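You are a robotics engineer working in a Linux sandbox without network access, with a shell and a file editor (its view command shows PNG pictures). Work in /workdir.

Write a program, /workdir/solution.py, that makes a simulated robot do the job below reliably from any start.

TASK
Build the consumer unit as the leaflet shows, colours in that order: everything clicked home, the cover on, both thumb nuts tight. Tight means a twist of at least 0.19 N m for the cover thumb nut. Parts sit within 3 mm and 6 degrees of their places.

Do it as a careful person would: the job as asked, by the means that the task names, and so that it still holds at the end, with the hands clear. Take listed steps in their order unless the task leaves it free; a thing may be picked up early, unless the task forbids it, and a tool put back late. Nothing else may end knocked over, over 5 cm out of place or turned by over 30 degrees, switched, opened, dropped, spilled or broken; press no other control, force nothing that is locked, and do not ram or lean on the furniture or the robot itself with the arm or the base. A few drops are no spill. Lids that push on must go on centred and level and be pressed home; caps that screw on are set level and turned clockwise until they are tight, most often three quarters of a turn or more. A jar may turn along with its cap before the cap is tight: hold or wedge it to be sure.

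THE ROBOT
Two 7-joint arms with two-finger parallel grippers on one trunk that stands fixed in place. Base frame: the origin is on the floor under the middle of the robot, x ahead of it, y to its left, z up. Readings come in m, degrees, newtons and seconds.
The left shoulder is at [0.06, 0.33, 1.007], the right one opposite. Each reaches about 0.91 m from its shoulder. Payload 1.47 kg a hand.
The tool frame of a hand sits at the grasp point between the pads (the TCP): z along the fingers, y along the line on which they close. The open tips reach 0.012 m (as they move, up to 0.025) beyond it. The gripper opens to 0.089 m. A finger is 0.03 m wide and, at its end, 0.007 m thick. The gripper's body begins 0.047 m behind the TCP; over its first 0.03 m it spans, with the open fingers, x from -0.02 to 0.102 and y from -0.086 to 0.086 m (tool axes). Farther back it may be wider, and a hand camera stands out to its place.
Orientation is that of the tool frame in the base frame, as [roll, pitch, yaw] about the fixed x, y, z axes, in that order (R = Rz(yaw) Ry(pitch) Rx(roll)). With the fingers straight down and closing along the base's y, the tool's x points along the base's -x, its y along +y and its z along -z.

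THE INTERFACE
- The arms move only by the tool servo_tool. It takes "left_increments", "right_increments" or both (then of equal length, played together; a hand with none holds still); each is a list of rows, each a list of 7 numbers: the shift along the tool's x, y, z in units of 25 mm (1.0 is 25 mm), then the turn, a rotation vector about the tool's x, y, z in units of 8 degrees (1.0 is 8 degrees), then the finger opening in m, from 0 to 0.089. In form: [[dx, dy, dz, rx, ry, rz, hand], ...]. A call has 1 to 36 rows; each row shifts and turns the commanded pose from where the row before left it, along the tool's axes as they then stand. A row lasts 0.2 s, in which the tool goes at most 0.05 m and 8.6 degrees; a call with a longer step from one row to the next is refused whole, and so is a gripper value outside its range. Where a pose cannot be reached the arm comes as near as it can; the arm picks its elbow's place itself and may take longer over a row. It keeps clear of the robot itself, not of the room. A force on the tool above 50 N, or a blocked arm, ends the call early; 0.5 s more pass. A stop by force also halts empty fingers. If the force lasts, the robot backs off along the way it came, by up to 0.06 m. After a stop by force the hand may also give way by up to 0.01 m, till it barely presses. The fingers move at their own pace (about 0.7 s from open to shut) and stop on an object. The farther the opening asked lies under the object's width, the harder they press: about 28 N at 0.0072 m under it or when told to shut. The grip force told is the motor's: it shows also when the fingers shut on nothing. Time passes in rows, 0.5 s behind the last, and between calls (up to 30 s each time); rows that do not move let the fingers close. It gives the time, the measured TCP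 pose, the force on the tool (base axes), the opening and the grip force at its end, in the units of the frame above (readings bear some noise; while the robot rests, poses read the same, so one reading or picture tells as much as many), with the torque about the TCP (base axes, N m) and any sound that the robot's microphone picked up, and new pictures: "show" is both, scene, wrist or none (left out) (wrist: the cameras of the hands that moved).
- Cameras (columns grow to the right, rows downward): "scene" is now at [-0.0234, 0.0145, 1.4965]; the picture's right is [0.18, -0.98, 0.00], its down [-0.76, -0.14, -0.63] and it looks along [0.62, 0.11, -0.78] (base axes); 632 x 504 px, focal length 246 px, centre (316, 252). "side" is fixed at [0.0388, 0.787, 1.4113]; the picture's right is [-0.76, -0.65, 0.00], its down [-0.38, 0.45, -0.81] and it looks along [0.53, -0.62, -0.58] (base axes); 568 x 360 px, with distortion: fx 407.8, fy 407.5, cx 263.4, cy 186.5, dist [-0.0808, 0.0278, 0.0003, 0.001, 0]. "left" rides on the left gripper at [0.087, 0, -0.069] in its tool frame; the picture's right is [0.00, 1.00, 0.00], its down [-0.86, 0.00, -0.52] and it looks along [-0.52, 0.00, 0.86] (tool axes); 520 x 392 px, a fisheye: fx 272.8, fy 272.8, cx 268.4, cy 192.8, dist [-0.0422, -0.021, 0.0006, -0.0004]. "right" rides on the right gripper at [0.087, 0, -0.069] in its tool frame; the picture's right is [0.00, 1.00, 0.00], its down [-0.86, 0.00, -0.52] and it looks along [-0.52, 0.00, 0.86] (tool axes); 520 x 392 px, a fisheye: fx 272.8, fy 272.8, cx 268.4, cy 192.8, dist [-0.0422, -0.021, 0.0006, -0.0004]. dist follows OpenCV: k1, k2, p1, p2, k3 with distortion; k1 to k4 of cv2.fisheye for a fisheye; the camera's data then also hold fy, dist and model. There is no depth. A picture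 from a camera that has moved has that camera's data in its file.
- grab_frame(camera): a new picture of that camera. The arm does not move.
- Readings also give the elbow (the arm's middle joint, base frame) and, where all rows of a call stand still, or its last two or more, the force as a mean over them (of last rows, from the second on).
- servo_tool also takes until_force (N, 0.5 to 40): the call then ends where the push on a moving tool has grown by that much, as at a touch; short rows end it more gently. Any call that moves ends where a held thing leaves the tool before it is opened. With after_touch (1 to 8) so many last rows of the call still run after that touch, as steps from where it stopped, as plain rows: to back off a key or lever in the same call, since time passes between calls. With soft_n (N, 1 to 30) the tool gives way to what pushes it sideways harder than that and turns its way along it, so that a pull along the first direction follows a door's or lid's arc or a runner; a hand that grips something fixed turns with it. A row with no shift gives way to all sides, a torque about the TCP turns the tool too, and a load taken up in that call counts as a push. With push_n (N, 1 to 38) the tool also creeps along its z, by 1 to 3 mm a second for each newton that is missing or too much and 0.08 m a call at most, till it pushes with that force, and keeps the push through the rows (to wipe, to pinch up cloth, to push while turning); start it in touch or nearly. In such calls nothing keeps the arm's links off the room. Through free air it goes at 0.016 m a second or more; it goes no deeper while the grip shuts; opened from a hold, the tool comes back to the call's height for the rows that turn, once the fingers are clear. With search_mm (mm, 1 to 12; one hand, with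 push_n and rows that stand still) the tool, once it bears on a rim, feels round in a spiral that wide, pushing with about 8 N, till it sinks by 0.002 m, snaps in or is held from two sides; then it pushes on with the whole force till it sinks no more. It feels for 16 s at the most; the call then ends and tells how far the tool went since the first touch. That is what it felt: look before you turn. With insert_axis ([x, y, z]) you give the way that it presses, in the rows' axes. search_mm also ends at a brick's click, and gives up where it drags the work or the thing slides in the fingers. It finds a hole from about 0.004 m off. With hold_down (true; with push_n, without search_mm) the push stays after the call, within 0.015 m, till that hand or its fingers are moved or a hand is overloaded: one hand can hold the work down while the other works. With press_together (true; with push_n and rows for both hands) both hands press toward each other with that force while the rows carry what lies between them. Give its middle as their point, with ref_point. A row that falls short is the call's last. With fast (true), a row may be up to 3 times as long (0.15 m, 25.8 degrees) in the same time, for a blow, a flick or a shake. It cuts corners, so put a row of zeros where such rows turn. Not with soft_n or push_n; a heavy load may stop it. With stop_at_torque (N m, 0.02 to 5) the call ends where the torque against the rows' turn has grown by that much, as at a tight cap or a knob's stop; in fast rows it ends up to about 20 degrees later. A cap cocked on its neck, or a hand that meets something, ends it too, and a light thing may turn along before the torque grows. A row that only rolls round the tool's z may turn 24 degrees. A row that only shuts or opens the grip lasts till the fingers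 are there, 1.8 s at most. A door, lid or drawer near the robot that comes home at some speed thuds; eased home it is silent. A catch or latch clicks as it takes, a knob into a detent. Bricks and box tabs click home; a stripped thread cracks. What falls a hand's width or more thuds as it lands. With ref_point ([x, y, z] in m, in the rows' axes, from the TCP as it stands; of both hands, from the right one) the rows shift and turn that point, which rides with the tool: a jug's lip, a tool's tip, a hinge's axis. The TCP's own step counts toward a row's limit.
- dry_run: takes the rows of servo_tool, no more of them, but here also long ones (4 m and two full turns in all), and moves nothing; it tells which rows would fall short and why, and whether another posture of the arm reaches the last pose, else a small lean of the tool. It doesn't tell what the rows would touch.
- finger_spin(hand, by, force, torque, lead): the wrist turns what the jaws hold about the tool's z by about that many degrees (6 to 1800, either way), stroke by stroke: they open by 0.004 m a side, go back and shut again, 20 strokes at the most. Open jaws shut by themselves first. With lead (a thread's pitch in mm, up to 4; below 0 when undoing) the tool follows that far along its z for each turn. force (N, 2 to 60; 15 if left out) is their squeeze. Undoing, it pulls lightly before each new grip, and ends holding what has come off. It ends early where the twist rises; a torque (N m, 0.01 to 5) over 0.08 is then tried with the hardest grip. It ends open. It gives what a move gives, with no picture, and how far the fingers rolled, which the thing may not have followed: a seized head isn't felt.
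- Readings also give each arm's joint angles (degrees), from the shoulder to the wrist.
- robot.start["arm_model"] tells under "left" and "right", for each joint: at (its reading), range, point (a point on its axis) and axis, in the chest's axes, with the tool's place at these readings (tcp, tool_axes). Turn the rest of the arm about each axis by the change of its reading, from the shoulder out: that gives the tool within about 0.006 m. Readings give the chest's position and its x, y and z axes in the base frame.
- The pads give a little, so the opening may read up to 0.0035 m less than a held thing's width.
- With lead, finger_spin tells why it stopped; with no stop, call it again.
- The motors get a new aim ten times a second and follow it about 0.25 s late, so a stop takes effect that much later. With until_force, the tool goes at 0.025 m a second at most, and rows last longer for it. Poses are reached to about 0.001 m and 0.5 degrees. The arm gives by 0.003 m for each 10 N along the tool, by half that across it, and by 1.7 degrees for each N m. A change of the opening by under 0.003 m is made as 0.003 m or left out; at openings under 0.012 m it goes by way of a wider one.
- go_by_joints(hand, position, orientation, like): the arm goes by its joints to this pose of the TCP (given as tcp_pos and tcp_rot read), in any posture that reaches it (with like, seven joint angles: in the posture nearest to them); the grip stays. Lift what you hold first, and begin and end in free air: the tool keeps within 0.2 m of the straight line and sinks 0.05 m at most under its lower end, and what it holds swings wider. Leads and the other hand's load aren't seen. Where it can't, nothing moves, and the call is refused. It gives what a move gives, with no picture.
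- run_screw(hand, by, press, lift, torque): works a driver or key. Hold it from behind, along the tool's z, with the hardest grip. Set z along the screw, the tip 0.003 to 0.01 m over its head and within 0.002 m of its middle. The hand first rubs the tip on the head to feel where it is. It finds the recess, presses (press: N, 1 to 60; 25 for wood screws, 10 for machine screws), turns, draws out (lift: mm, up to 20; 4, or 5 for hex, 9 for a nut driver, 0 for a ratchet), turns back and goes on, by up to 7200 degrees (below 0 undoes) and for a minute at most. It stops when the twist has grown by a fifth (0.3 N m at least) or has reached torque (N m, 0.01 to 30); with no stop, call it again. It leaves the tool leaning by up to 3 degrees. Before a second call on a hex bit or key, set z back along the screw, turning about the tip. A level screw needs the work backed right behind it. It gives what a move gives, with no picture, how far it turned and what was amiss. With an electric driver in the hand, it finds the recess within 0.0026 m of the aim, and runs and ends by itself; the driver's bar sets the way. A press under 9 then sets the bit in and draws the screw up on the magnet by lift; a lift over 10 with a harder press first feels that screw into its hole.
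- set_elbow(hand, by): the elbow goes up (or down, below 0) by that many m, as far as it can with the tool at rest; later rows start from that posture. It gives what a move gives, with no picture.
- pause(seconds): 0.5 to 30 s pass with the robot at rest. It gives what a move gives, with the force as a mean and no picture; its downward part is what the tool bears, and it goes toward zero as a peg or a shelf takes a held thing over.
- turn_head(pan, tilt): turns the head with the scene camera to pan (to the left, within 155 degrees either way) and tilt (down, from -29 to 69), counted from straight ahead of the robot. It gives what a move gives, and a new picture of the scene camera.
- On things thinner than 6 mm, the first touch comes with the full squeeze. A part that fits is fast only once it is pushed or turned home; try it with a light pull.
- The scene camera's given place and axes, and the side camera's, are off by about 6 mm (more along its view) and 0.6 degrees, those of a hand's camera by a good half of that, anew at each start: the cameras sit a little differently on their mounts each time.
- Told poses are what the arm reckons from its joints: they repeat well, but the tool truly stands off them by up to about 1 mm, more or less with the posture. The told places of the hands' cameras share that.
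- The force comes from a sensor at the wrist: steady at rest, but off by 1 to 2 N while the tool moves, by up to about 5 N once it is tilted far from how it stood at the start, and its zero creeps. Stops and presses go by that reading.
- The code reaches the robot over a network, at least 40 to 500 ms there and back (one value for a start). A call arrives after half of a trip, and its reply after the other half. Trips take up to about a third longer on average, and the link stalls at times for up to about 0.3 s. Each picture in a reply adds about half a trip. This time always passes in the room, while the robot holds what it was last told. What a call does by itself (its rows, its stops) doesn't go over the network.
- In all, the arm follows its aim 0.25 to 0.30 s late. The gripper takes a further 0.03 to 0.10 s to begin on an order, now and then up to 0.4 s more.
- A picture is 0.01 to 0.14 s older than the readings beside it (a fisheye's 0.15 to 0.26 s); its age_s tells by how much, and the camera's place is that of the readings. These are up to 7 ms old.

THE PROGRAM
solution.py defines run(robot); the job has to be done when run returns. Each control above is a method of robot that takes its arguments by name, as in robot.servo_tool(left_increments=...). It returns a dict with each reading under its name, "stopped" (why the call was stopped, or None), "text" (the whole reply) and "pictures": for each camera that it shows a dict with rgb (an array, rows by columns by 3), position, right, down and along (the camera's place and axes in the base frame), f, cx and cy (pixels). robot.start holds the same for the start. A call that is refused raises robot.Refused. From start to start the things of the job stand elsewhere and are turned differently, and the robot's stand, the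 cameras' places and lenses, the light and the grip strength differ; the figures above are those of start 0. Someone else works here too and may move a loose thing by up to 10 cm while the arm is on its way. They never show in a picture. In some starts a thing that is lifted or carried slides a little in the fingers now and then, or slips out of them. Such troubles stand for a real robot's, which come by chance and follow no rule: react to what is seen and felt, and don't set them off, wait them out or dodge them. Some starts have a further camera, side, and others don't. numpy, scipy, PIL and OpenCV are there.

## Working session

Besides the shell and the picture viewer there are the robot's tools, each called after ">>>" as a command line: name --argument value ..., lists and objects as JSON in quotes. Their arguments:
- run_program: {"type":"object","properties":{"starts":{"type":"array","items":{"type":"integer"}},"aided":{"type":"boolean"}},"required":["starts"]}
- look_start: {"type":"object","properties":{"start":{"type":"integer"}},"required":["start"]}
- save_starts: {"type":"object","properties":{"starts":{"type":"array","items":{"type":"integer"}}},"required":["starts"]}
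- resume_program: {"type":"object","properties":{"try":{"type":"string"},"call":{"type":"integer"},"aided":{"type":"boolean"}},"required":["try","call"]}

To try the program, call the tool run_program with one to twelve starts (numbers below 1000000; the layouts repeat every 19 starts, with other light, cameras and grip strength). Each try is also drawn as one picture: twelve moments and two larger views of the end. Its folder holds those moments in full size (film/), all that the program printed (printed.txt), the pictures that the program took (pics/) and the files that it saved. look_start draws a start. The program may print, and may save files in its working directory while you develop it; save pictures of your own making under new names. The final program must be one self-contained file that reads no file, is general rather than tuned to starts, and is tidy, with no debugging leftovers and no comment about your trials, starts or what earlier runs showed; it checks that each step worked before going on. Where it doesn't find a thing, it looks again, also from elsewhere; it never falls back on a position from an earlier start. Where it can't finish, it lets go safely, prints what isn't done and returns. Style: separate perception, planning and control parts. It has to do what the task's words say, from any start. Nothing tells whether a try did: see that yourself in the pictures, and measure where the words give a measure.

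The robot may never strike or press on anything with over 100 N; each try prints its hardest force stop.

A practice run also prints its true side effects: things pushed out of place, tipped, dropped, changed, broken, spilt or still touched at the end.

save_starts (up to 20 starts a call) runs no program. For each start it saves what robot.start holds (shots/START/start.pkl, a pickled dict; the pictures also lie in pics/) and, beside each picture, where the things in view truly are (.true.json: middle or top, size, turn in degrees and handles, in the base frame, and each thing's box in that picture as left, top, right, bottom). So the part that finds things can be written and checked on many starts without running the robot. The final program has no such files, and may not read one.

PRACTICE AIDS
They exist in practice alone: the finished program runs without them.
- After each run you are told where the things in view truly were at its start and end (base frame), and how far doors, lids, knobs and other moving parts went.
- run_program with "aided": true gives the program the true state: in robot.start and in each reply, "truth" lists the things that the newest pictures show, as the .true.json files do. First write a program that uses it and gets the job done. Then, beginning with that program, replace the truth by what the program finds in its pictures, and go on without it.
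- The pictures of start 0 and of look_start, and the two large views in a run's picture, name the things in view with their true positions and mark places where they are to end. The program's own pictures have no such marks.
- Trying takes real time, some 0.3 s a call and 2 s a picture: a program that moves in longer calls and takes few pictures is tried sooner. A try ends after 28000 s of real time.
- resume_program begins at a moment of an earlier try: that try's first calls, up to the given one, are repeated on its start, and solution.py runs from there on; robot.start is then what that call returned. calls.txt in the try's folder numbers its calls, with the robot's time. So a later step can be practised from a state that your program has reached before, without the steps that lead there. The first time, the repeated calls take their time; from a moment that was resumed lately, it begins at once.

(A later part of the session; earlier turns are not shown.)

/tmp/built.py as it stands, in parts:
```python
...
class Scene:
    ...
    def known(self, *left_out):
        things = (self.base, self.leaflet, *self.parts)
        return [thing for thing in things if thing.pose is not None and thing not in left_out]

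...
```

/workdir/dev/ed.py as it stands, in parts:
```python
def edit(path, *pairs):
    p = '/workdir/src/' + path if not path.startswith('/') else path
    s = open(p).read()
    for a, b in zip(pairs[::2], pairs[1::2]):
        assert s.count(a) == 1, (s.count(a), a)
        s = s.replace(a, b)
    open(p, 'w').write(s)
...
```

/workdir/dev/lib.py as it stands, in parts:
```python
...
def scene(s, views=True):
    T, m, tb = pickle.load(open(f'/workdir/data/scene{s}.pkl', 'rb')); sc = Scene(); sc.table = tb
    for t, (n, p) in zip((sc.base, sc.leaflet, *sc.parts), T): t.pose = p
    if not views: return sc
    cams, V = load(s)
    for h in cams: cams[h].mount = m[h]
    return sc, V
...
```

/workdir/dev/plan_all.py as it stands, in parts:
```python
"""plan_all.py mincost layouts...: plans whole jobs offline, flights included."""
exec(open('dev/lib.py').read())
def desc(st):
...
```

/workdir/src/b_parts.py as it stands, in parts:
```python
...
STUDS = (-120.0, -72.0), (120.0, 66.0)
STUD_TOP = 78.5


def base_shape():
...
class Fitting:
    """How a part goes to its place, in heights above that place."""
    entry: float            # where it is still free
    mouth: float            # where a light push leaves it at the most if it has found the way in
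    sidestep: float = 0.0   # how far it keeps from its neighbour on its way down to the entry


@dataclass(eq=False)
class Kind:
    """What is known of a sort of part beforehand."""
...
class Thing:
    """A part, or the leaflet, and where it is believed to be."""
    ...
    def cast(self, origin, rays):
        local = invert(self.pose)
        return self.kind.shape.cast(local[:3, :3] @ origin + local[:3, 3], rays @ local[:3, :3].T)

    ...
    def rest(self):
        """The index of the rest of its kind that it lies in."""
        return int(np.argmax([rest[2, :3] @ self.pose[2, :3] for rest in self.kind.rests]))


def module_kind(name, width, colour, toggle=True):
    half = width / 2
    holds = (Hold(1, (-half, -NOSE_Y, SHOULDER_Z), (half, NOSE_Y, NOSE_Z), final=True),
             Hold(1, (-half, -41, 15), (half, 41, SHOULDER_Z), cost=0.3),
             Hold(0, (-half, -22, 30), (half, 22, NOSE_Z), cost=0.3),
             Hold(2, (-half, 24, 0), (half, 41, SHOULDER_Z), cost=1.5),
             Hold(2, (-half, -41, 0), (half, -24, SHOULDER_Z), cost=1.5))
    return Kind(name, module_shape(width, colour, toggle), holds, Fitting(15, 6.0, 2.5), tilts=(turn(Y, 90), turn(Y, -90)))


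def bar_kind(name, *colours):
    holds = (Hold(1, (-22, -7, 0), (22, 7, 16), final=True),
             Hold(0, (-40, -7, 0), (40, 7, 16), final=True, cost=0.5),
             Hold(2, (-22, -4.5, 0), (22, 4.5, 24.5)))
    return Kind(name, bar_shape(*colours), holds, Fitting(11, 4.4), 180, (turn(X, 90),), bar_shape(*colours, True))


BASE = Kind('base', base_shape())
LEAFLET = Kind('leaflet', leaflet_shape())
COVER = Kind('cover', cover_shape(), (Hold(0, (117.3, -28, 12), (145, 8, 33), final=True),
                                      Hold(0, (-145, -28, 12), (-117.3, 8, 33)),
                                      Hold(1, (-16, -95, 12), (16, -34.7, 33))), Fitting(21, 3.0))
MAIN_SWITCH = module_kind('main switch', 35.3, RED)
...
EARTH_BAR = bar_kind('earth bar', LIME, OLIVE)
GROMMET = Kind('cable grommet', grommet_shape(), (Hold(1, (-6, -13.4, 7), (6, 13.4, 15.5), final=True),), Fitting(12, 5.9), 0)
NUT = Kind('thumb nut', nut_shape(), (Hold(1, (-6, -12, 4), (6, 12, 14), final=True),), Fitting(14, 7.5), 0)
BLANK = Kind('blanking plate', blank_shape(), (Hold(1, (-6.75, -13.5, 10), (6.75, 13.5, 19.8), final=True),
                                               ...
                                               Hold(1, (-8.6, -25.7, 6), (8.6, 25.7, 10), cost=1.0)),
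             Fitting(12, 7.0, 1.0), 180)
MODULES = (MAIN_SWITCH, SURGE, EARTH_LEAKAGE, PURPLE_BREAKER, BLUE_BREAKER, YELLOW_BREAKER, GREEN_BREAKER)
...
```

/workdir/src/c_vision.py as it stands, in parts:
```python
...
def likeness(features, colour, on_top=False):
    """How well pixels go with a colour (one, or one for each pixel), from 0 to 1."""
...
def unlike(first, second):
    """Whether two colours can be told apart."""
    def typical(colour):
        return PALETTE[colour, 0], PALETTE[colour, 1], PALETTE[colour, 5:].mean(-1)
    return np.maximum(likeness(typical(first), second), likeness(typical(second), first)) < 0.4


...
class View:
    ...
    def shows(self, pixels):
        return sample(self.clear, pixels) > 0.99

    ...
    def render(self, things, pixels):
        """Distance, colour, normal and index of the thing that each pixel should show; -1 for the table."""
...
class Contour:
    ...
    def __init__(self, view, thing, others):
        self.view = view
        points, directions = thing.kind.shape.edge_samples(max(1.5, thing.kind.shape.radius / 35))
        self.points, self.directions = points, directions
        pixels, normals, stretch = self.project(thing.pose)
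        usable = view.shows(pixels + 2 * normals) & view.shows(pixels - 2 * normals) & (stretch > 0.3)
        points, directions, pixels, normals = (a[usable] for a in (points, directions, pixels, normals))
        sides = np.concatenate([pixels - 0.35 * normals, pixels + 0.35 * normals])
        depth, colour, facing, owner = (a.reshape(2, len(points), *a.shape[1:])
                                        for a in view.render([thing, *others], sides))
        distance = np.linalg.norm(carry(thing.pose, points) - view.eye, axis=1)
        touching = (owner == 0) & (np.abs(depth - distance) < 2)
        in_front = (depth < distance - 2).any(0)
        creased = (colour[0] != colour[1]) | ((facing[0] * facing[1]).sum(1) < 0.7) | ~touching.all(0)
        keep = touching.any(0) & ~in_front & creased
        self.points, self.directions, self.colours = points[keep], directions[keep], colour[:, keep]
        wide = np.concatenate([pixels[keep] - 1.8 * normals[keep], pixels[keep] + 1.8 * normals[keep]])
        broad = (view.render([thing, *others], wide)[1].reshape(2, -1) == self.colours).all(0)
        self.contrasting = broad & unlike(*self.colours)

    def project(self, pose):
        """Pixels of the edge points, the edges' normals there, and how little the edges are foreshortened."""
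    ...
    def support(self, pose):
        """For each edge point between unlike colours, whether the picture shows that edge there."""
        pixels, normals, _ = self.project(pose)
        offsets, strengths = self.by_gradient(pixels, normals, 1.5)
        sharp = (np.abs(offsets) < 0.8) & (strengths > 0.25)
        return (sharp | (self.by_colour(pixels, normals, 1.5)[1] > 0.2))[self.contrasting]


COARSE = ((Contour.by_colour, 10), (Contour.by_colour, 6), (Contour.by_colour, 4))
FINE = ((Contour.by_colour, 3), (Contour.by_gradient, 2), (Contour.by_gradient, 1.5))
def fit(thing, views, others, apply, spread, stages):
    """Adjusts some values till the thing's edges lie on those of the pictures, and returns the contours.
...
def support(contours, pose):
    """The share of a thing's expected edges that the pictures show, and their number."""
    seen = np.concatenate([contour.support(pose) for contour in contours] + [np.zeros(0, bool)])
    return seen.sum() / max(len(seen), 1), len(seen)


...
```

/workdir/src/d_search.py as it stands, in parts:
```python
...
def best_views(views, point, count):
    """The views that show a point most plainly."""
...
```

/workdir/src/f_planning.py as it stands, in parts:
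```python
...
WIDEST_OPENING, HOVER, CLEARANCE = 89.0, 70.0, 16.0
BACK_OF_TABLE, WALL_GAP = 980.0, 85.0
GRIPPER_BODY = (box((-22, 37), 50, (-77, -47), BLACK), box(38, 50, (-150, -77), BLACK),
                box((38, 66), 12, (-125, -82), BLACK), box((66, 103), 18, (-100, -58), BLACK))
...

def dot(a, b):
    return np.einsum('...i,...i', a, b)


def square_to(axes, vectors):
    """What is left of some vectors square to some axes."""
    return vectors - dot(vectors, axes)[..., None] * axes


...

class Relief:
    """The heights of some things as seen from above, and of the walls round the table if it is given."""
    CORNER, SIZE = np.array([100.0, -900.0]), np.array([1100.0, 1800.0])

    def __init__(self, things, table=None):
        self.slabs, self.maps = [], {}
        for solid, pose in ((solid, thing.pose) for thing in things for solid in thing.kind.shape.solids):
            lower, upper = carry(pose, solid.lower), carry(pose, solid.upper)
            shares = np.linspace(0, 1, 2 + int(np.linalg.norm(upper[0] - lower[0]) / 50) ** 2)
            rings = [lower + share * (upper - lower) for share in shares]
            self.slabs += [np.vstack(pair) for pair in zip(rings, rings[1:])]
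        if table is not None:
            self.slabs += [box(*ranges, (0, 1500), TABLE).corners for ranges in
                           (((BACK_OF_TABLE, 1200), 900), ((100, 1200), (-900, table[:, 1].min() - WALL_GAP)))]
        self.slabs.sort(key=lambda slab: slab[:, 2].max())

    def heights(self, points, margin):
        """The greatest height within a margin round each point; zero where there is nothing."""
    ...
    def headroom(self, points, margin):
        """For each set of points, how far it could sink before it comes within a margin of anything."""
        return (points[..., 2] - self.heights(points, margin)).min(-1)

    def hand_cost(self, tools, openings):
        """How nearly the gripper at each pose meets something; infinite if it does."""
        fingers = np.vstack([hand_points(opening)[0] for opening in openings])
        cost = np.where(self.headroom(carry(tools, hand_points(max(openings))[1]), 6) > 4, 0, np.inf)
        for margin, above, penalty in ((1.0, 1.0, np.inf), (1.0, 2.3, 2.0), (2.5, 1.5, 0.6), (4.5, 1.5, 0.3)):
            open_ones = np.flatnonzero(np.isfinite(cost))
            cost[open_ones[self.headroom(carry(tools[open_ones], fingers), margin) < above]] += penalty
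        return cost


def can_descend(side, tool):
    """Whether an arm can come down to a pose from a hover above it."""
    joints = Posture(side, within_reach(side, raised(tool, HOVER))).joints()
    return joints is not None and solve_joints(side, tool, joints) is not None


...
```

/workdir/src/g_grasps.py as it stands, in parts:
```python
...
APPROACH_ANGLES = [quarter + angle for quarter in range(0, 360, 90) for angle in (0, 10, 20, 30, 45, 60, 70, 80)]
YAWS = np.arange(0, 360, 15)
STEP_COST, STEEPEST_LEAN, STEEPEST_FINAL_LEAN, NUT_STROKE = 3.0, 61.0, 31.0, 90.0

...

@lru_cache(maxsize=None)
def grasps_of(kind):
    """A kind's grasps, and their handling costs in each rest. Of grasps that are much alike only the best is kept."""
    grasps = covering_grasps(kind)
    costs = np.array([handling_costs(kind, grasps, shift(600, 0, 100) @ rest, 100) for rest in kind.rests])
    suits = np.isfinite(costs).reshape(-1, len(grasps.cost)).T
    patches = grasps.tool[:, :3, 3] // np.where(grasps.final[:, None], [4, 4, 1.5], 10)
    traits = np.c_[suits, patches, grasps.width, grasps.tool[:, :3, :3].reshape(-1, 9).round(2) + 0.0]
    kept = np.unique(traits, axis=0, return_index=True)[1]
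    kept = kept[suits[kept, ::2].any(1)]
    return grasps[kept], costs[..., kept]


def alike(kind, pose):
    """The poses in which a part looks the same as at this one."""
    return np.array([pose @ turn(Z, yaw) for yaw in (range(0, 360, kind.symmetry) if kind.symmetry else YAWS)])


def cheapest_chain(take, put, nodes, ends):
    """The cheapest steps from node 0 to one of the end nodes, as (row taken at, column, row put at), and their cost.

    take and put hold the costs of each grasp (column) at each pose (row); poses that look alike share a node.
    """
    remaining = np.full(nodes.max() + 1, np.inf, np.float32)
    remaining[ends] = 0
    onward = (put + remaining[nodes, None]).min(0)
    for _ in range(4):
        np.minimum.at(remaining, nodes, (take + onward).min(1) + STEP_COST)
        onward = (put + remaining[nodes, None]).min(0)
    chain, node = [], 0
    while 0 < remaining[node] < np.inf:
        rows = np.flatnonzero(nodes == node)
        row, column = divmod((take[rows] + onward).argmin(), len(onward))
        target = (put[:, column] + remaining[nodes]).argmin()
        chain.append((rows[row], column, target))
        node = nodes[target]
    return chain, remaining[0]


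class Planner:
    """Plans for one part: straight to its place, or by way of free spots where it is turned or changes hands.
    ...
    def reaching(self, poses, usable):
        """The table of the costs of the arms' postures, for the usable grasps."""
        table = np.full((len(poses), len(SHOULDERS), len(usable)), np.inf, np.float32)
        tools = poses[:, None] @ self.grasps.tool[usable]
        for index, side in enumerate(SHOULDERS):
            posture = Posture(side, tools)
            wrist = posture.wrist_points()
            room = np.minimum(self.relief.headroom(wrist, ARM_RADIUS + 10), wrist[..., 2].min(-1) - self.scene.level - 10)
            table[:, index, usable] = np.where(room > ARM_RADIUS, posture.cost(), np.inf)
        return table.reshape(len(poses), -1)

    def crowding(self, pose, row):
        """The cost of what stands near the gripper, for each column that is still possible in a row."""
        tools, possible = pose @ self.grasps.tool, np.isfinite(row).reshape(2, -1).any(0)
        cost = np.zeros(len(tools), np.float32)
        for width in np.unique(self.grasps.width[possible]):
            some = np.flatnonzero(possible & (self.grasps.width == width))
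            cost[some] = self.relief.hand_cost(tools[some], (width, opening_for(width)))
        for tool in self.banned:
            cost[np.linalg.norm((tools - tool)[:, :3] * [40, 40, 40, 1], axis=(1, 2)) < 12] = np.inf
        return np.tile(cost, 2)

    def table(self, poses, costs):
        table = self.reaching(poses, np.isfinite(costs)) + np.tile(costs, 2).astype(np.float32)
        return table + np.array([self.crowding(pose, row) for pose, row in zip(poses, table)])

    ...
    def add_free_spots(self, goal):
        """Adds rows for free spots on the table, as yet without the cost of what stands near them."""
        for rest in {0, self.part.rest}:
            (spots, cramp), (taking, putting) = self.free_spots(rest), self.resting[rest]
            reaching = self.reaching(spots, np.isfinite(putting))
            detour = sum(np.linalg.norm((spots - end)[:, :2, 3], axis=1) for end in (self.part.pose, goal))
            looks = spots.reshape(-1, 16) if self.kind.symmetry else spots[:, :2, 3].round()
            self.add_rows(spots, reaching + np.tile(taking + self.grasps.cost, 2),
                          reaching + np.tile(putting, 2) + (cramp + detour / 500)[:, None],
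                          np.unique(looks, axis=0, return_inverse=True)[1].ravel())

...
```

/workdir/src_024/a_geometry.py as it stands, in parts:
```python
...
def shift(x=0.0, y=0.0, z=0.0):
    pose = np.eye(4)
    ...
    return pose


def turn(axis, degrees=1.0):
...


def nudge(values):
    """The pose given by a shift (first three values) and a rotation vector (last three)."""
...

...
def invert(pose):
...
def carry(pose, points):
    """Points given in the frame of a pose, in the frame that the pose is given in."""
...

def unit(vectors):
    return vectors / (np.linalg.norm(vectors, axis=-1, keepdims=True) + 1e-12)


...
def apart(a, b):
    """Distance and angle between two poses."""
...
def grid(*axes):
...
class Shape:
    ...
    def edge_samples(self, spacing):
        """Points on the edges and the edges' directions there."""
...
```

View /workdir/v/a.png

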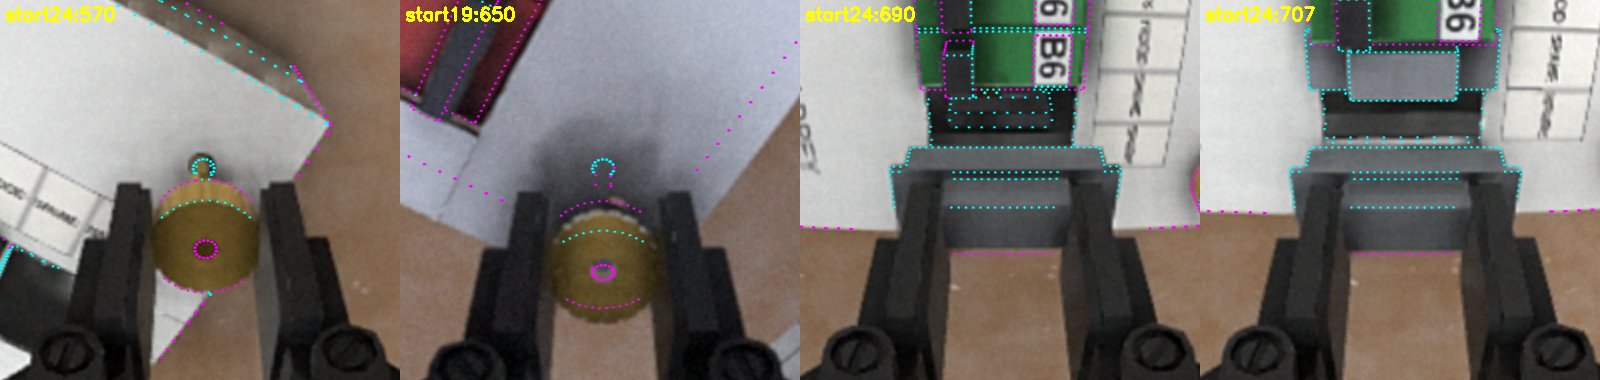

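```bash
cd /workdir && sleep 120; cat /tmp/bash_jobs.1000/812a8f17151c/rc; cat /tmp/p1.txt /tmp/p2.txt | sed 's/array//g; s/np.float64//g; s/np.int64//g; s/  */ /g' | cut -c1-200 | tr '\n' '~' | sed 's/~layout/ ; L/g' | tr '~' '\n'; grep -n "force\b.*limit\|above 50\|stopped in row" runs/024_start19/log.txt | grep -v "torque grew" | cut -c1-220 | head -5; grep -n "^#" runs/024_start24/log.txt | cut -c1-60 | tr '\n' ';'
```

```text
0
 cover (0, ([775., 353.])) c99.0 t0.8 L w28 lean20/20 roll-127/52 | HIGH 1153 ; L 7 steps 24 time 67 ; L 9 steps 28 time 72 ; L 10 steps 25 time 47 ; L 0 steps 29 time 61 ; L 1 steps 26 time 52 ; L 2 steps 26 time 68 ; L 3 steps 27 time 56 ; L 4 steps 25 time 51 ; L 5 steps 25 time 47 ; L 6 steps 28 time 62 ; L 18 steps 29 time 53 ; L 13 steps 28 time 68 ; L 14 steps 29 time 71 ; L 8 steps 27 time 64 ; L 11 steps 28 time 63 ; L 12 steps 27 time 65 ; L 15 steps 25 time 50 ; L 16 steps 24 time 60 ; L 17 steps 26 time 55
89:      #359 servo_tool ['stopped in row 17 (left hand): the force on the tool passed its limit at 50 N (the readings are from after the stop); the commanded pose is now the me']
90:   TROUBLE in feel stopped in row 17 (left hand): the force on the tool passed its limit at 50 N (the readings are from after the stop); the commanded pose is now the measured one
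305:      #1238 servo_tool ['stopped in row 1 (left hand): the held thing left the tool; the commanded pose is now the measured one']
306:   TROUBLE in put_down stopped in row 1 (left hand): the held thing left the tool; the commanded pose is now the measured one
2:#43 t78 cable grommet r0 [ 788. -268.] right w27 lean 10/1;8:#61 t147 cable grommet r0 [797.  34.] left w27 lean 30/30 ;10:#76 t174 cable grommet r0 [460. 185.] left w27 lean 0/0 r;16:#92 t205 neutral bar r1 [446. 256.] left w80 lean 60/30 r;19:#106 t234 neutral bar r0 [470. 260.] left w14 lean 0/0 ro;28:#136 t292 earth bar r1 [539.  98.] left w80 lean 60/30 ro;31:#153 t326 earth bar r0 [470. 265.] left w14 lean 0/0 roll;40:#179 t380 main switch r0 [ 705. -126.] left w45 lean 20/2;46:#197 t420 surge module r1 [ 720. -385.] right w82 lean 10;48:#213 t451 surge module r1 [ 715. -484.] right w45 lean 45;50:#217 t464 surge module r2 [ 716. -486.] right w45 lean 45;52:#229 t487 surge module r0 [485. 175.] left w45 lean 0/0 r;58:#246 t524 earth leakage module r1 [ 528. -405.] right w45;60:#252 t537 earth leakage module r2 [ 528. -405.] right w45;62:#264 t556 earth leakage module r2 [ 548. -421.] right w45;69:#285 t605 purple breaker r0 [476. -79.] left w45 lean 0/0;75:#302 t644 purple breaker r0 [ 587. -179.] right w45 lean ;81:#319 t683 blue breaker r0 [ 723. -206.] right w45 lean 0/;87:#336 t719 yellow breaker r0 [ 512. -238.] right w45 lean ;93:#352 t755 green breaker r0 [ 587. -110.] right w45 lean 0;104:#387 t828 green breaker r0 [ 459. -160.] right w45 lean ;110:#404 t864 cover r0 [675. 482.] left w60 lean 0/0 roll 33;113:#419 t890 cover r0 [620. 485.] left w28 lean 0/0 roll -2;118:#436 t919 thumb nut r0 [504.  23.] left w23 lean 0/0 rol;129:#557 t1170 thumb nut r0 [439. 106.] right w23 lean 10/10;138:#679 t1437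 blanking plate r0 [ 680. -267.] right w27 lea;145:#696 t1471 blanking plate r0 [ 645. -341.] right w27 lea;
```

```bash
cd /workdir && sed -n 82,100p runs/024_start19/log.txt | cut -c1-170; sed -n 46,68p runs/024_start24/log.txt | cut -c1-150
```

```text
      #335 go_by_joints REFUSED it found no way there; nothing moved
      #336 go_by_joints REFUSED it found no way there; nothing moved
#343 t659 surge module r0 [515.  90.] left w45 lean 0/0 roll 29/102 FINAL tip [13.  0. 50.] c3.8 cpu0.4
   check #348 [-1.   0.6  0.   0.   0.  -0.3] 
   inhand [-1.  -1.   0.2 -0.5  0.5 -0.1] [  1. 207.]  true [-1.1  0.6 -0.3] 0
   base #354 [-0.1  0.  -0. ] [696.2 134.1]
     feel 14.0 True [ 0.2 -0.5  5. ]  gap 44.8
      #359 servo_tool ['stopped in row 17 (left hand): the force on the tool passed its limit at 50 N (the readings are from after the stop); the commanded pose is now th
   TROUBLE in feel stopped in row 17 (left hand): the force on the tool passed its limit at 50 N (the readings are from after the stop); the commanded pose is now the mea
      #360 servo_tool ['heard: pop']
     feel 5 False [ 103.9 -181.8   -9.3]  gap 44.8
     feel 3 True [ 104.1 -181.5  -14.2]  gap 44.8
   found again #375 surge module [515.  90.] -> (array([515.8,  89.5, 773.8]), 0)
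#375 t713 surge module r0 [516.  89.] left w45 lean 0/0 roll 28/102 FINAL tip [ 8.7  0.  61.3] c4.8 cpu0.4
   check #379 [-0.2  0.3  0.   0.   0.   0.2] 
   inhand [-0.1 -0.4  0.  -0.1  0.1 -0.4] [  1. 221.]  true [-0.6  0.3  1. ] 0
   base #385 [ 0. -0. -0.] [696.2 134.1]
     feel 14.0 True [-0.  -0.6  4.3]  gap 44.8
     feel 39.0 False [ 0.7  1.  -8.3] CLICK gap 45.1
#197 t420 surge module r1 [ 720. -385.] right w82 lean 10/10 roll 3/109 -> [ 715. -484.] tip [ 3.8  0.  32.9] c18.6 cpu4.6
   check #204 [ 0.  -0.1 -0.4 -0.1  0.   0. ] 
#213 t451 surge module r1 [ 715. -484.] right w45 lean 45/45 roll -118/-63 -> [485. 175.] tip [-4.4  0.  56.8] c13.1 cpu3.8
   check #217 [  0.   -0.5  -2.4  -0.    0.  180. ] 
#217 t464 surge module r2 [ 716. -486.] right w45 lean 45/45 roll -117/-63 -> [485. 175.] tip [ 4.7  0.  54. ] c12.8 cpu3.8
   check #220 [ 0.  -0.   0.4  0.   0.   0. ] 
#229 t487 surge module r0 [485. 175.] left w45 lean 0/0 roll -24/-72 FINAL tip [13.  0. 50.] c3.8 cpu0.3
   check #234 [ 0.9  0.5  0.   0.   0.  -0.2] 
   inhand [-0.5  0.2 -0.5  0.6  0.2  0.1] [  0.9 207. ]  true [-0.3 -0.4  0.4] 0
   base #240 [ 0.   0.2 -0. ] [645.3  84.9]
     feel 14.0 True [0.6 0.  4.8]  gap 44.8
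     feel 39.0 True [ 1.3  0.2 -0.8] CLICK gap 44.8
#246 t524 earth leakage module r1 [ 528. -405.] right w45 lean 0/0 roll 31/46 -> [ 548. -421.] tip [14.   0.  67.2] c16.7 cpu4.8
   check #252 [  0.   -0.1   0.3   0.   -0.6 180. ] 
#252 t537 earth leakage module r2 [ 528. -405.] right w45 lean 0/0 roll 31/46 -> [ 548. -421.] tip [-14.3   0.   67.2] c15.2 cpu3.7
   check #255 [ 0.  -0.   0.2  0.3  0.   0. ] 
#264 t556 earth leakage module r2 [ 548. -421.] right w45 lean 60/30 roll 15/-103 FINAL tip [-0.   0.  58.4] c10.4 cpu3.6
   check #269 [ 0.  -0.4 -0.3 -0.1  0.  -0. ] 
      #276 go_by_joints REFUSED it found no way there; nothing moved
   inhand [-0.9 -0.3 -0.4 -0.3  0.6 -0.1] [  1. 176.]  true [-0.8 -0.6 -1. ] 0
   base #279 [-0.7  0.4  0. ] [645.8  85.6]
     feel 14.0 True [-0.1 -0.2  0.9]  gap 44.8
     feel 39.0 True [-0.3 -0.7 -1. ] CLICK gap 44.8
```

View /workdir/v/a.png

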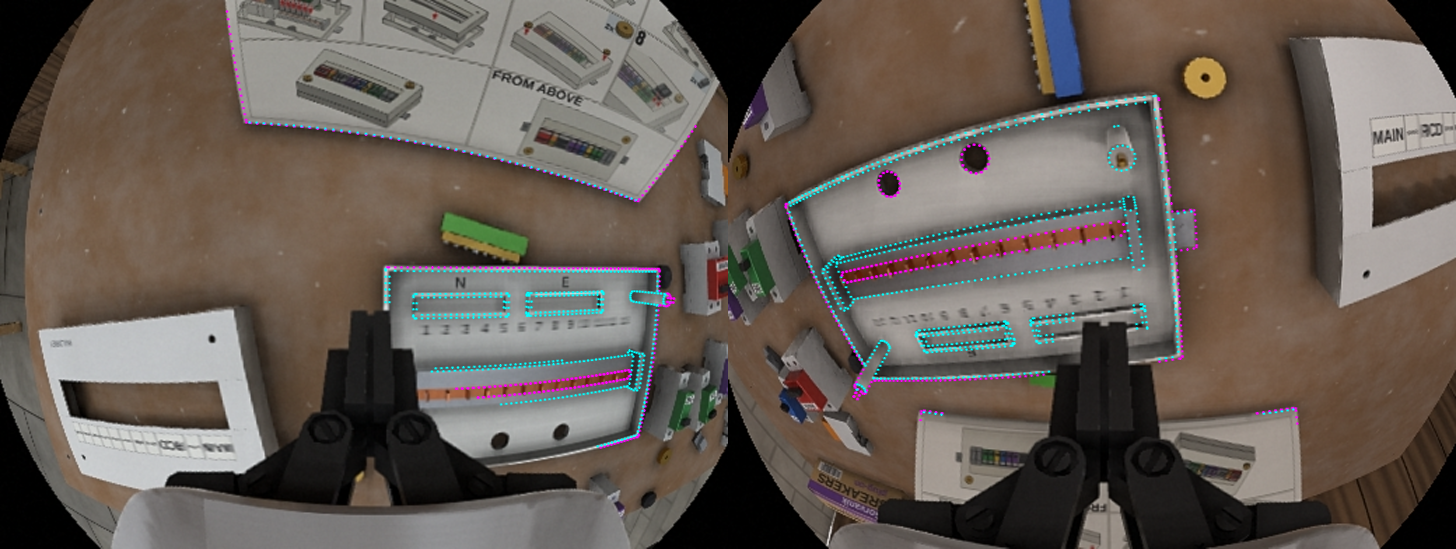

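```bash
cd /workdir && awk '/^==/{next}{sub(/ \[.*/,"");print}' data/all.txt | sort | uniq -c | tr '\n' ';' ; cat > /tmp/e.py <<'E'
exec(open('dev/ed.py').read())
import re
# ---- Relief moves next to the models
s = open('src/f_planning.py').read(); i = s.index('class Relief:'); j = s.index('    def hand_cost'); k = s.index('def can_descend')
relief, cost = s[i:j].rstrip() + '\n', s[j:k]
cost = ''.join(l[4:] if l.startswith('    ') else l for l in cost.splitlines(True)).replace('def hand_cost(self,', 'def hand_cost(relief,').replace('self.headroom', 'relief.headroom')
open('src/f_planning.py', 'w').write((s[:i] + cost + s[k:]).replace('BACK_OF_TABLE, WALL_GAP = 980.0, 85.0\n', ''))
relief = relief.replace("np.array([1100.0, 1800.0])\n", "np.array([1100.0, 1800.0])\n    BACK_WALL, SIDE_WALL_GAP = 980.0, 85.0\n").replace('((BACK_OF_TABLE, 1200), 900), ((100, 1200), (-900, table[:, 1].min() - WALL_GAP)))]', '((self.BACK_WALL, 1200), 900), ((100, 1200), (-900, table[:, 1].min() - self.SIDE_WALL_GAP)))]')
edit('b_parts.py', 'def module_kind(', relief + '\n\ndef module_kind(')
edit('g_grasps.py', 'self.relief.hand_cost(tools[some]', 'hand_cost(self.relief, tools[some]')
s = open('src/f_planning.py').read(); d = s[s.index('def dot('):s.index('def square_to')]
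open('src/f_planning.py', 'w').write(s.replace(d, '')); edit('a_geometry.py', 'def unit(', d + 'def unit(')
s = open('src/g_grasps.py').read(); d = s[s.index('def alike('):s.index('def cheapest_chain')]
open('src/g_grasps.py', 'w').write(s.replace(d, '').replace('YAWS = np.arange(0, 360, 15)\n', ''))
edit('b_parts.py', 'class Relief:', d + 'class Relief:', 'STUD_TOP = 78.5\n', 'STUD_TOP = 78.5\nYAWS = np.arange(0, 360, 15)\n')
# ---- more rests
edit('b_parts.py', "final=True),), Fitting(12, 5.9), 0)", "final=True),),\n               Fitting(12, 5.9), 0, ON_SIDE)", "Fitting(14, 7.5), 0)", "Fitting(14, 7.5), 0, ON_SIDE)",
  "Fitting(12, 7.0, 1.0), 180)", "Fitting(12, 7.0, 1.0), 180, ON_SIDE)", "BASE = Kind(", "ON_SIDE = (turn(Y, 90),)\nBASE = Kind(",
  "    sidestep: float = 0.0   # how far it keeps from its neighbour on its way down to the entry\n",
  "    sidestep: float = 0.0   # how far it keeps from its neighbour on its way down to the entry\n    push: float = 14.0      # that light push, in newtons\n",
  "    mouth: float            # where a light push leaves it at the most if it has found the way in\n    sidestep: float = 0.0   # how far it keeps from its neighbour on its way down to the entry\n    push: float = 14.0      # that light push, in newtons\n",
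  "    mouth: float            # where a light push leaves it at the most if it has found the way in\n    push: float             # that push, in newtons\n    sidestep: float = 0.0   # how far it keeps from its neighbour on its way down to the entry\n",
  "Fitting(15, 6.0, 2.5), tilts", "Fitting(15, 6.0, 14, 2.5),\n                tilts", "Fitting(11, 4.4)", "Fitting(11, 4.4, 8)", "Fitting(21, 3.0)", "Fitting(21, 3.0, 6)",
  "Fitting(12, 5.9)", "Fitting(12, 5.9, 14)", "Fitting(14, 7.5)", "Fitting(14, 7.5, 6)", "Fitting(12, 7.0, 1.0)", "Fitting(12, 7.0, 14, 1.0)",
  '''        return int(np.argmax([rest[2, :3] @ self.pose[2, :3] for rest in self.kind.rests]))
''', '''        return int(np.argmax([rest[2, :3] @ self.pose[2, :3] for rest in self.kind.rests]))

    def lies_flat(self, level):
        """Whether it is in one of its rests on the table."""
        return np.allclose(self.pose[2], self.kind.rests[self.rest][2] + [0, 0, 0, level], atol=0.02)
''')
edit('g_grasps.py', "looks = spots.reshape(-1, 16) if self.kind.symmetry else spots[:, :2, 3].round()",
   "looks = spots[:, :3, 0 if self.kind.symmetry else 2:].reshape(-1, 12 if self.kind.symmetry else 6).round(2) + 0.0")
edit('g_grasps.py', "looks = spots[:, :3, 0 if self.kind.symmetry else 2:].reshape(-1, 12 if self.kind.symmetry else 6).round(2) + 0.0",
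   "looks = spots[..., 0 if self.kind.symmetry else 2:].round(2) + 0.0")
# ---- support
edit('c_vision.py', '''        self.contrasting = broad & unlike(*self.colours)
''', '''        self.contrasting = broad & unlike(*self.colours)
        self.telling = self.contrasting if self.contrasting.sum() > 20 else broad & (self.colours[0] != self.colours[1])
''', '''"""For each edge point between unlike colours, whether the picture shows that edge there."""''', '''"""For each edge point between different colours, whether the picture shows that edge there."""''',
 "> 0.2))[self.contrasting]", "> 0.2))[self.telling]")
open('src/d_search.py', 'a').write('''

@lru_cache(maxsize=None)
def surface(kind):
    """Points on the faces of a kind that can be seen, from its middle, with their normals and colours."""
    chance, shape, found = np.random.default_rng(0), kind.shape, []
    for eye in shape.centre + 5 * shape.radius * unit(chance.normal(size=(200, 3))):
        rays = unit(chance.uniform(shape.corners.min(0), shape.corners.max(0), (2, 3)) - eye)
        found += [(eye + depth * ray - shape.centre, normal, colour)
                  for ray, depth, colour, normal in zip(rays, *shape.cast(eye, rays)) if np.isfinite(depth)]
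    return [np.array(column[:220]) for column in zip(*found)]


class FallenSearch:
    """Looks for a part that may lie any way up and on top of anything, by trying and improving many poses.

    The poses that it tries are those of the part's middle.
    """

    def __init__(self, kind, views, known, level):
        self.kind, self.views, self.known, self.level = kind, views, known, level
        self.relief, self.chance = Relief(known), np.random.default_rng(0)
        self.points, self.normals, colours = surface(kind)
        self.colours, self.paints = np.unique(colours, return_inverse=True)
        self.weights = np.where(colours == WHITE, 0.4, 1.0)
        self.outline = kind.shape.edge_samples(kind.shape.radius / 3)[0] - kind.shape.centre
        self.outline = self.outline[::1 + len(self.outline) // 150]
        self.maps = [self.gains(view) for view in views]

    def gains(self, view):
        """For every other pixel: the distance of the known things, and how much better each colour explains it."""
        rows, columns = (np.arange(0.5, size, 2) for size in view.clear.shape)
        pixels = grid(rows, columns)[:, ::-1]
        depth, colour, normal, _ = (a.reshape(len(rows), len(columns), -1) for a in view.render(self.known, pixels))
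        pixels = pixels.reshape(len(rows), -1, 2)
        features, faces = view.features(pixels), (2 * colour + (normal[..., 2:] > 0.8))[..., 0]
        explained = likeness(features, TABLE)
        for face in np.unique(faces):
            near = cv2.dilate((faces == face).astype(np.uint8), np.ones((3, 3), np.uint8))
            explained = np.maximum(explained, near * likeness(features, face // 2, face % 2))
        gains = [[likeness(features, colour, on_top) - explained for on_top in (False, True)] for colour in self.colours]
        return depth[..., 0], np.array(gains) * view.shows(pixels)

    def evidence(self, points, normals, paints):
        """The mean gain over the views for bits of surface, each weighed by how squarely it faces the view."""
        total = 0
        for view, (depth, gains) in zip(self.views, self.maps):
            offset, pixels = view.eye - points, view.pixels(points) / 2
            distance = np.sqrt(dot(offset, offset))
            rows, columns = (pixels[..., 1 - i].clip(0, depth.shape[i] - 1).astype(int) for i in (0, 1))
            facing = np.maximum(dot(normals, offset), 0) / distance * (distance < depth[rows, columns] + 3)
            total = total + facing * gains[paints, (normals[..., 2] > 0.8).astype(int), rows, columns]
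        return total / len(self.views)

    def gaps(self, poses):
        """How far each pose hovers over what is known, and how far it is above the table."""
        points = carry(poses, self.outline)
        return self.relief.headroom(points, 2), points[..., 2].min(-1) - self.level

    def scores(self, poses):
        over_things, over_table = self.gaps(poses)
        misfit = np.maximum(np.minimum(over_things, over_table), np.maximum(-over_table, 0))
        normals = self.normals @ poses[..., :3, :3].swapaxes(-1, -2)
        gain = self.evidence(carry(poses, self.points), normals, self.paints) @ self.weights / self.weights.sum()
        return 4 * np.maximum(gain, 0) / (1 + (misfit / (3 + self.kind.shape.radius / 12)) ** 2)

    def shaken(self, poses, distance, angle):
        moved = poses.copy()
        turns = Rotation.from_rotvec(self.chance.normal(0, angle, (poses.size // 16, 3)), degrees=True).as_matrix()
        moved[..., :3, :3] = poses[..., :3, :3] @ turns.reshape(*poses.shape[:-2], 3, 3)
        moved[..., :3, 3] += self.chance.normal(0, distance, (*poses.shape[:-2], 3))
        return moved

    def first_guesses(self, area, last, count=6000):
        """Poses that put the part's telling colour where that shows up, and poses near its last one."""
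        paint = np.bincount(self.paints, self.weights ** 4).argmax()
        spots = grid(*(np.arange(area[0][i], area[1][i], 4) for i in (0, 1)), np.arange(4, min(80, 2 * self.kind.shape.radius), 8))
        spots[:, 2] += np.maximum(self.relief.heights(spots, 2), self.level)
        odds = np.maximum(self.evidence(spots, unit(np.tile(X + 5 * Z, (len(spots), 1))), paint), 1e-3) ** 4
        rests = np.array([turn(Z, yaw) @ rest for rest in self.kind.rests for yaw in YAWS])
        poses = np.vstack([self.shaken(self.chance.choice(rests, count), 0, angle) for angle in (4, 100)])
        marks = self.chance.choice(self.points[self.paints == paint], len(poses))
        poses[:, :3, 3] = self.chance.choice(spots, len(poses), p=odds / odds.sum()) - dot(poses[:, :3, :3], marks[:, None])
        poses = np.vstack([poses, self.shaken(np.tile(last @ shift(*self.kind.shape.centre), (count // 2, 1, 1)), 15, 6)])
        poses[:, 2, 3] -= np.minimum(*self.gaps(poses))
        return poses

    def rough_poses(self, area, last, count):
        """The best poses that differ from each other."""
        poses, radius = self.first_guesses(area, last), self.kind.shape.radius
        poses = poses[np.argsort(-np.concatenate([self.scores(some) for some in np.array_split(poses, 20)]))[:120]]
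        for reach in np.geomspace(1, 0.15, 16):
            trials = self.shaken(poses[:, None].repeat(12, 1), reach * (2 + radius / 25), reach * min(15, 600 / radius))
            trials[:, 0] = poses
            poses = trials[np.arange(len(poses)), self.scores(trials).argmax(1)]
        poses, distinct = poses[np.argsort(-self.scores(poses))], []
        for pose in poses:
            twins = alike(self.kind, pose)
            if all(np.linalg.norm((twins - other)[:, :3] * [15, 15, 15, 1], axis=(1, 2)).min() > 9 for other in distinct):
                distinct.append(pose)
        return [pose @ shift(*-self.kind.shape.centre) for pose in distinct[:count]]

    def find(self, area, last):
        """The likeliest pose of the part in an area that the edges bear out, and its score."""
        best, centred = (0, None), shift(*self.kind.shape.centre)
        for start in self.rough_poses(area, last, 8):
            thing = Thing(self.kind)

            def apply(values):
                thing.pose = start @ centred @ nudge(values) @ invert(centred)

            spread = [5, 5, 5, 8, 8, 8 if self.kind.symmetry else 1e-3]
            contours = fit(thing, self.views[:4], self.known, apply, spread, COARSE[1:] * 2 + FINE)
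            score = support(contours, thing.pose)[0] ** 2 * self.scores(thing.pose @ centred)
            if score > best[0]:
                best = score, thing.pose
        return best
''')
E
python /tmp/e.py && cat > /tmp/t.py <<'E'
exec(open('dev/lib.py').read())
for s in (0, 10):
    sc, V = scene(s)
    for p in sc.parts[::2] + [sc.parts[13]]:
        t = time.time(); c = p.centre; views = best_views(V, c, 5)
        F = FallenSearch(p.kind, views, sc.known(p), sc.level); t1 = time.time() - t
        score, pose = F.find(np.array([c[:2] - 120, c[:2] + 120]), shift(20, 20, 50) @ p.pose @ turn(Z, 8 if p.kind is COVER else 60))
        print(s, p.kind.name, p.rest, '%.2f' % score, pose is not None and min((np.round(apart(a, p.pose), 1).tolist() for a in alike(p.kind, pose)), key=lambda x: x[1]), 'true score %.2f' % F.scores(p.pose @ shift(*p.kind.shape.centre)), 't %.1f %.1f' % (t1, time.time() - t), flush=True)
E
export OMP_NUM_THREADS=1 OPENBLAS_NUM_THREADS=1; python /tmp/t.py
```

```text
     19    blanking plate;     19    blue breaker;     38    cable grommet;     19    consumer unit cover;     19    cover thumb nut;     19    earth bar;     19    earth leakage module;     38    green breaker;     19    main switch module;     19    neutral bar;     38    purple breaker;     19    surge module;     19    yellow breaker;0 cable grommet 0 0.66 [10.4, 58.6] true score 0.60 t 0.2 5.9
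0 neutral bar 1 0.84 [2.1, 3.4] true score 0.61 t 0.3 6.8
0 main switch 2 0.54 [0.7, 179.9] true score 0.56 t 0.2 6.4
0 earth leakage module 2 0.58 [0.6, 0.9] true score 0.65 t 0.2 6.3
0 purple breaker 0 0.57 [0.9, 0.8] true score 0.61 t 0.2 6.4
0 yellow breaker 0 0.43 [0.3, 0.3] true score 0.46 t 0.2 6.2
0 green breaker 0 0.50 [1.2, 0.6] true score 0.53 t 0.2 6.6
0 thumb nut 0 0.92 [19.6, 149.6] true score 0.84 t 0.2 5.6
0 blanking plate 0 0.60 [0.5, 2.1] true score 0.58 t 0.2 5.3
0 cover 0 0.94 [0.2, 0.2] true score 0.96 t 0.2 6.8
10 cable grommet 0 0.62 [11.5, 64.1] true score 0.65 t 0.2 5.5
10 neutral bar 1 0.67 [1.8, 4.4] true score 0.54 t 0.2 6.4
10 main switch 0 0.58 [0.2, 0.2] true score 0.59 t 0.2 6.4
10 earth leakage module 2 0.42 [0.2, 179.8] true score 0.40 t 0.1 5.0
10 purple breaker 0 0.50 [0.3, 0.2] true score 0.52 t 0.2 5.6
10 yellow breaker 0 0.53 [0.8, 0.9] true score 0.54 t 0.2 6.0
10 green breaker 0 0.52 [0.5, 0.5] true score 0.52 t 0.2 5.8
10 thumb nut 0 0.98 [19.9, 147.3] true score 0.87 t 0.2 5.2
10 blanking plate 0 0.68 [0.0, 0.2] true score 0.68 t 0.1 4.3
10 cover 0 0.95 [0.3, 0.1] true score 0.96 t 0.1 6.3
```

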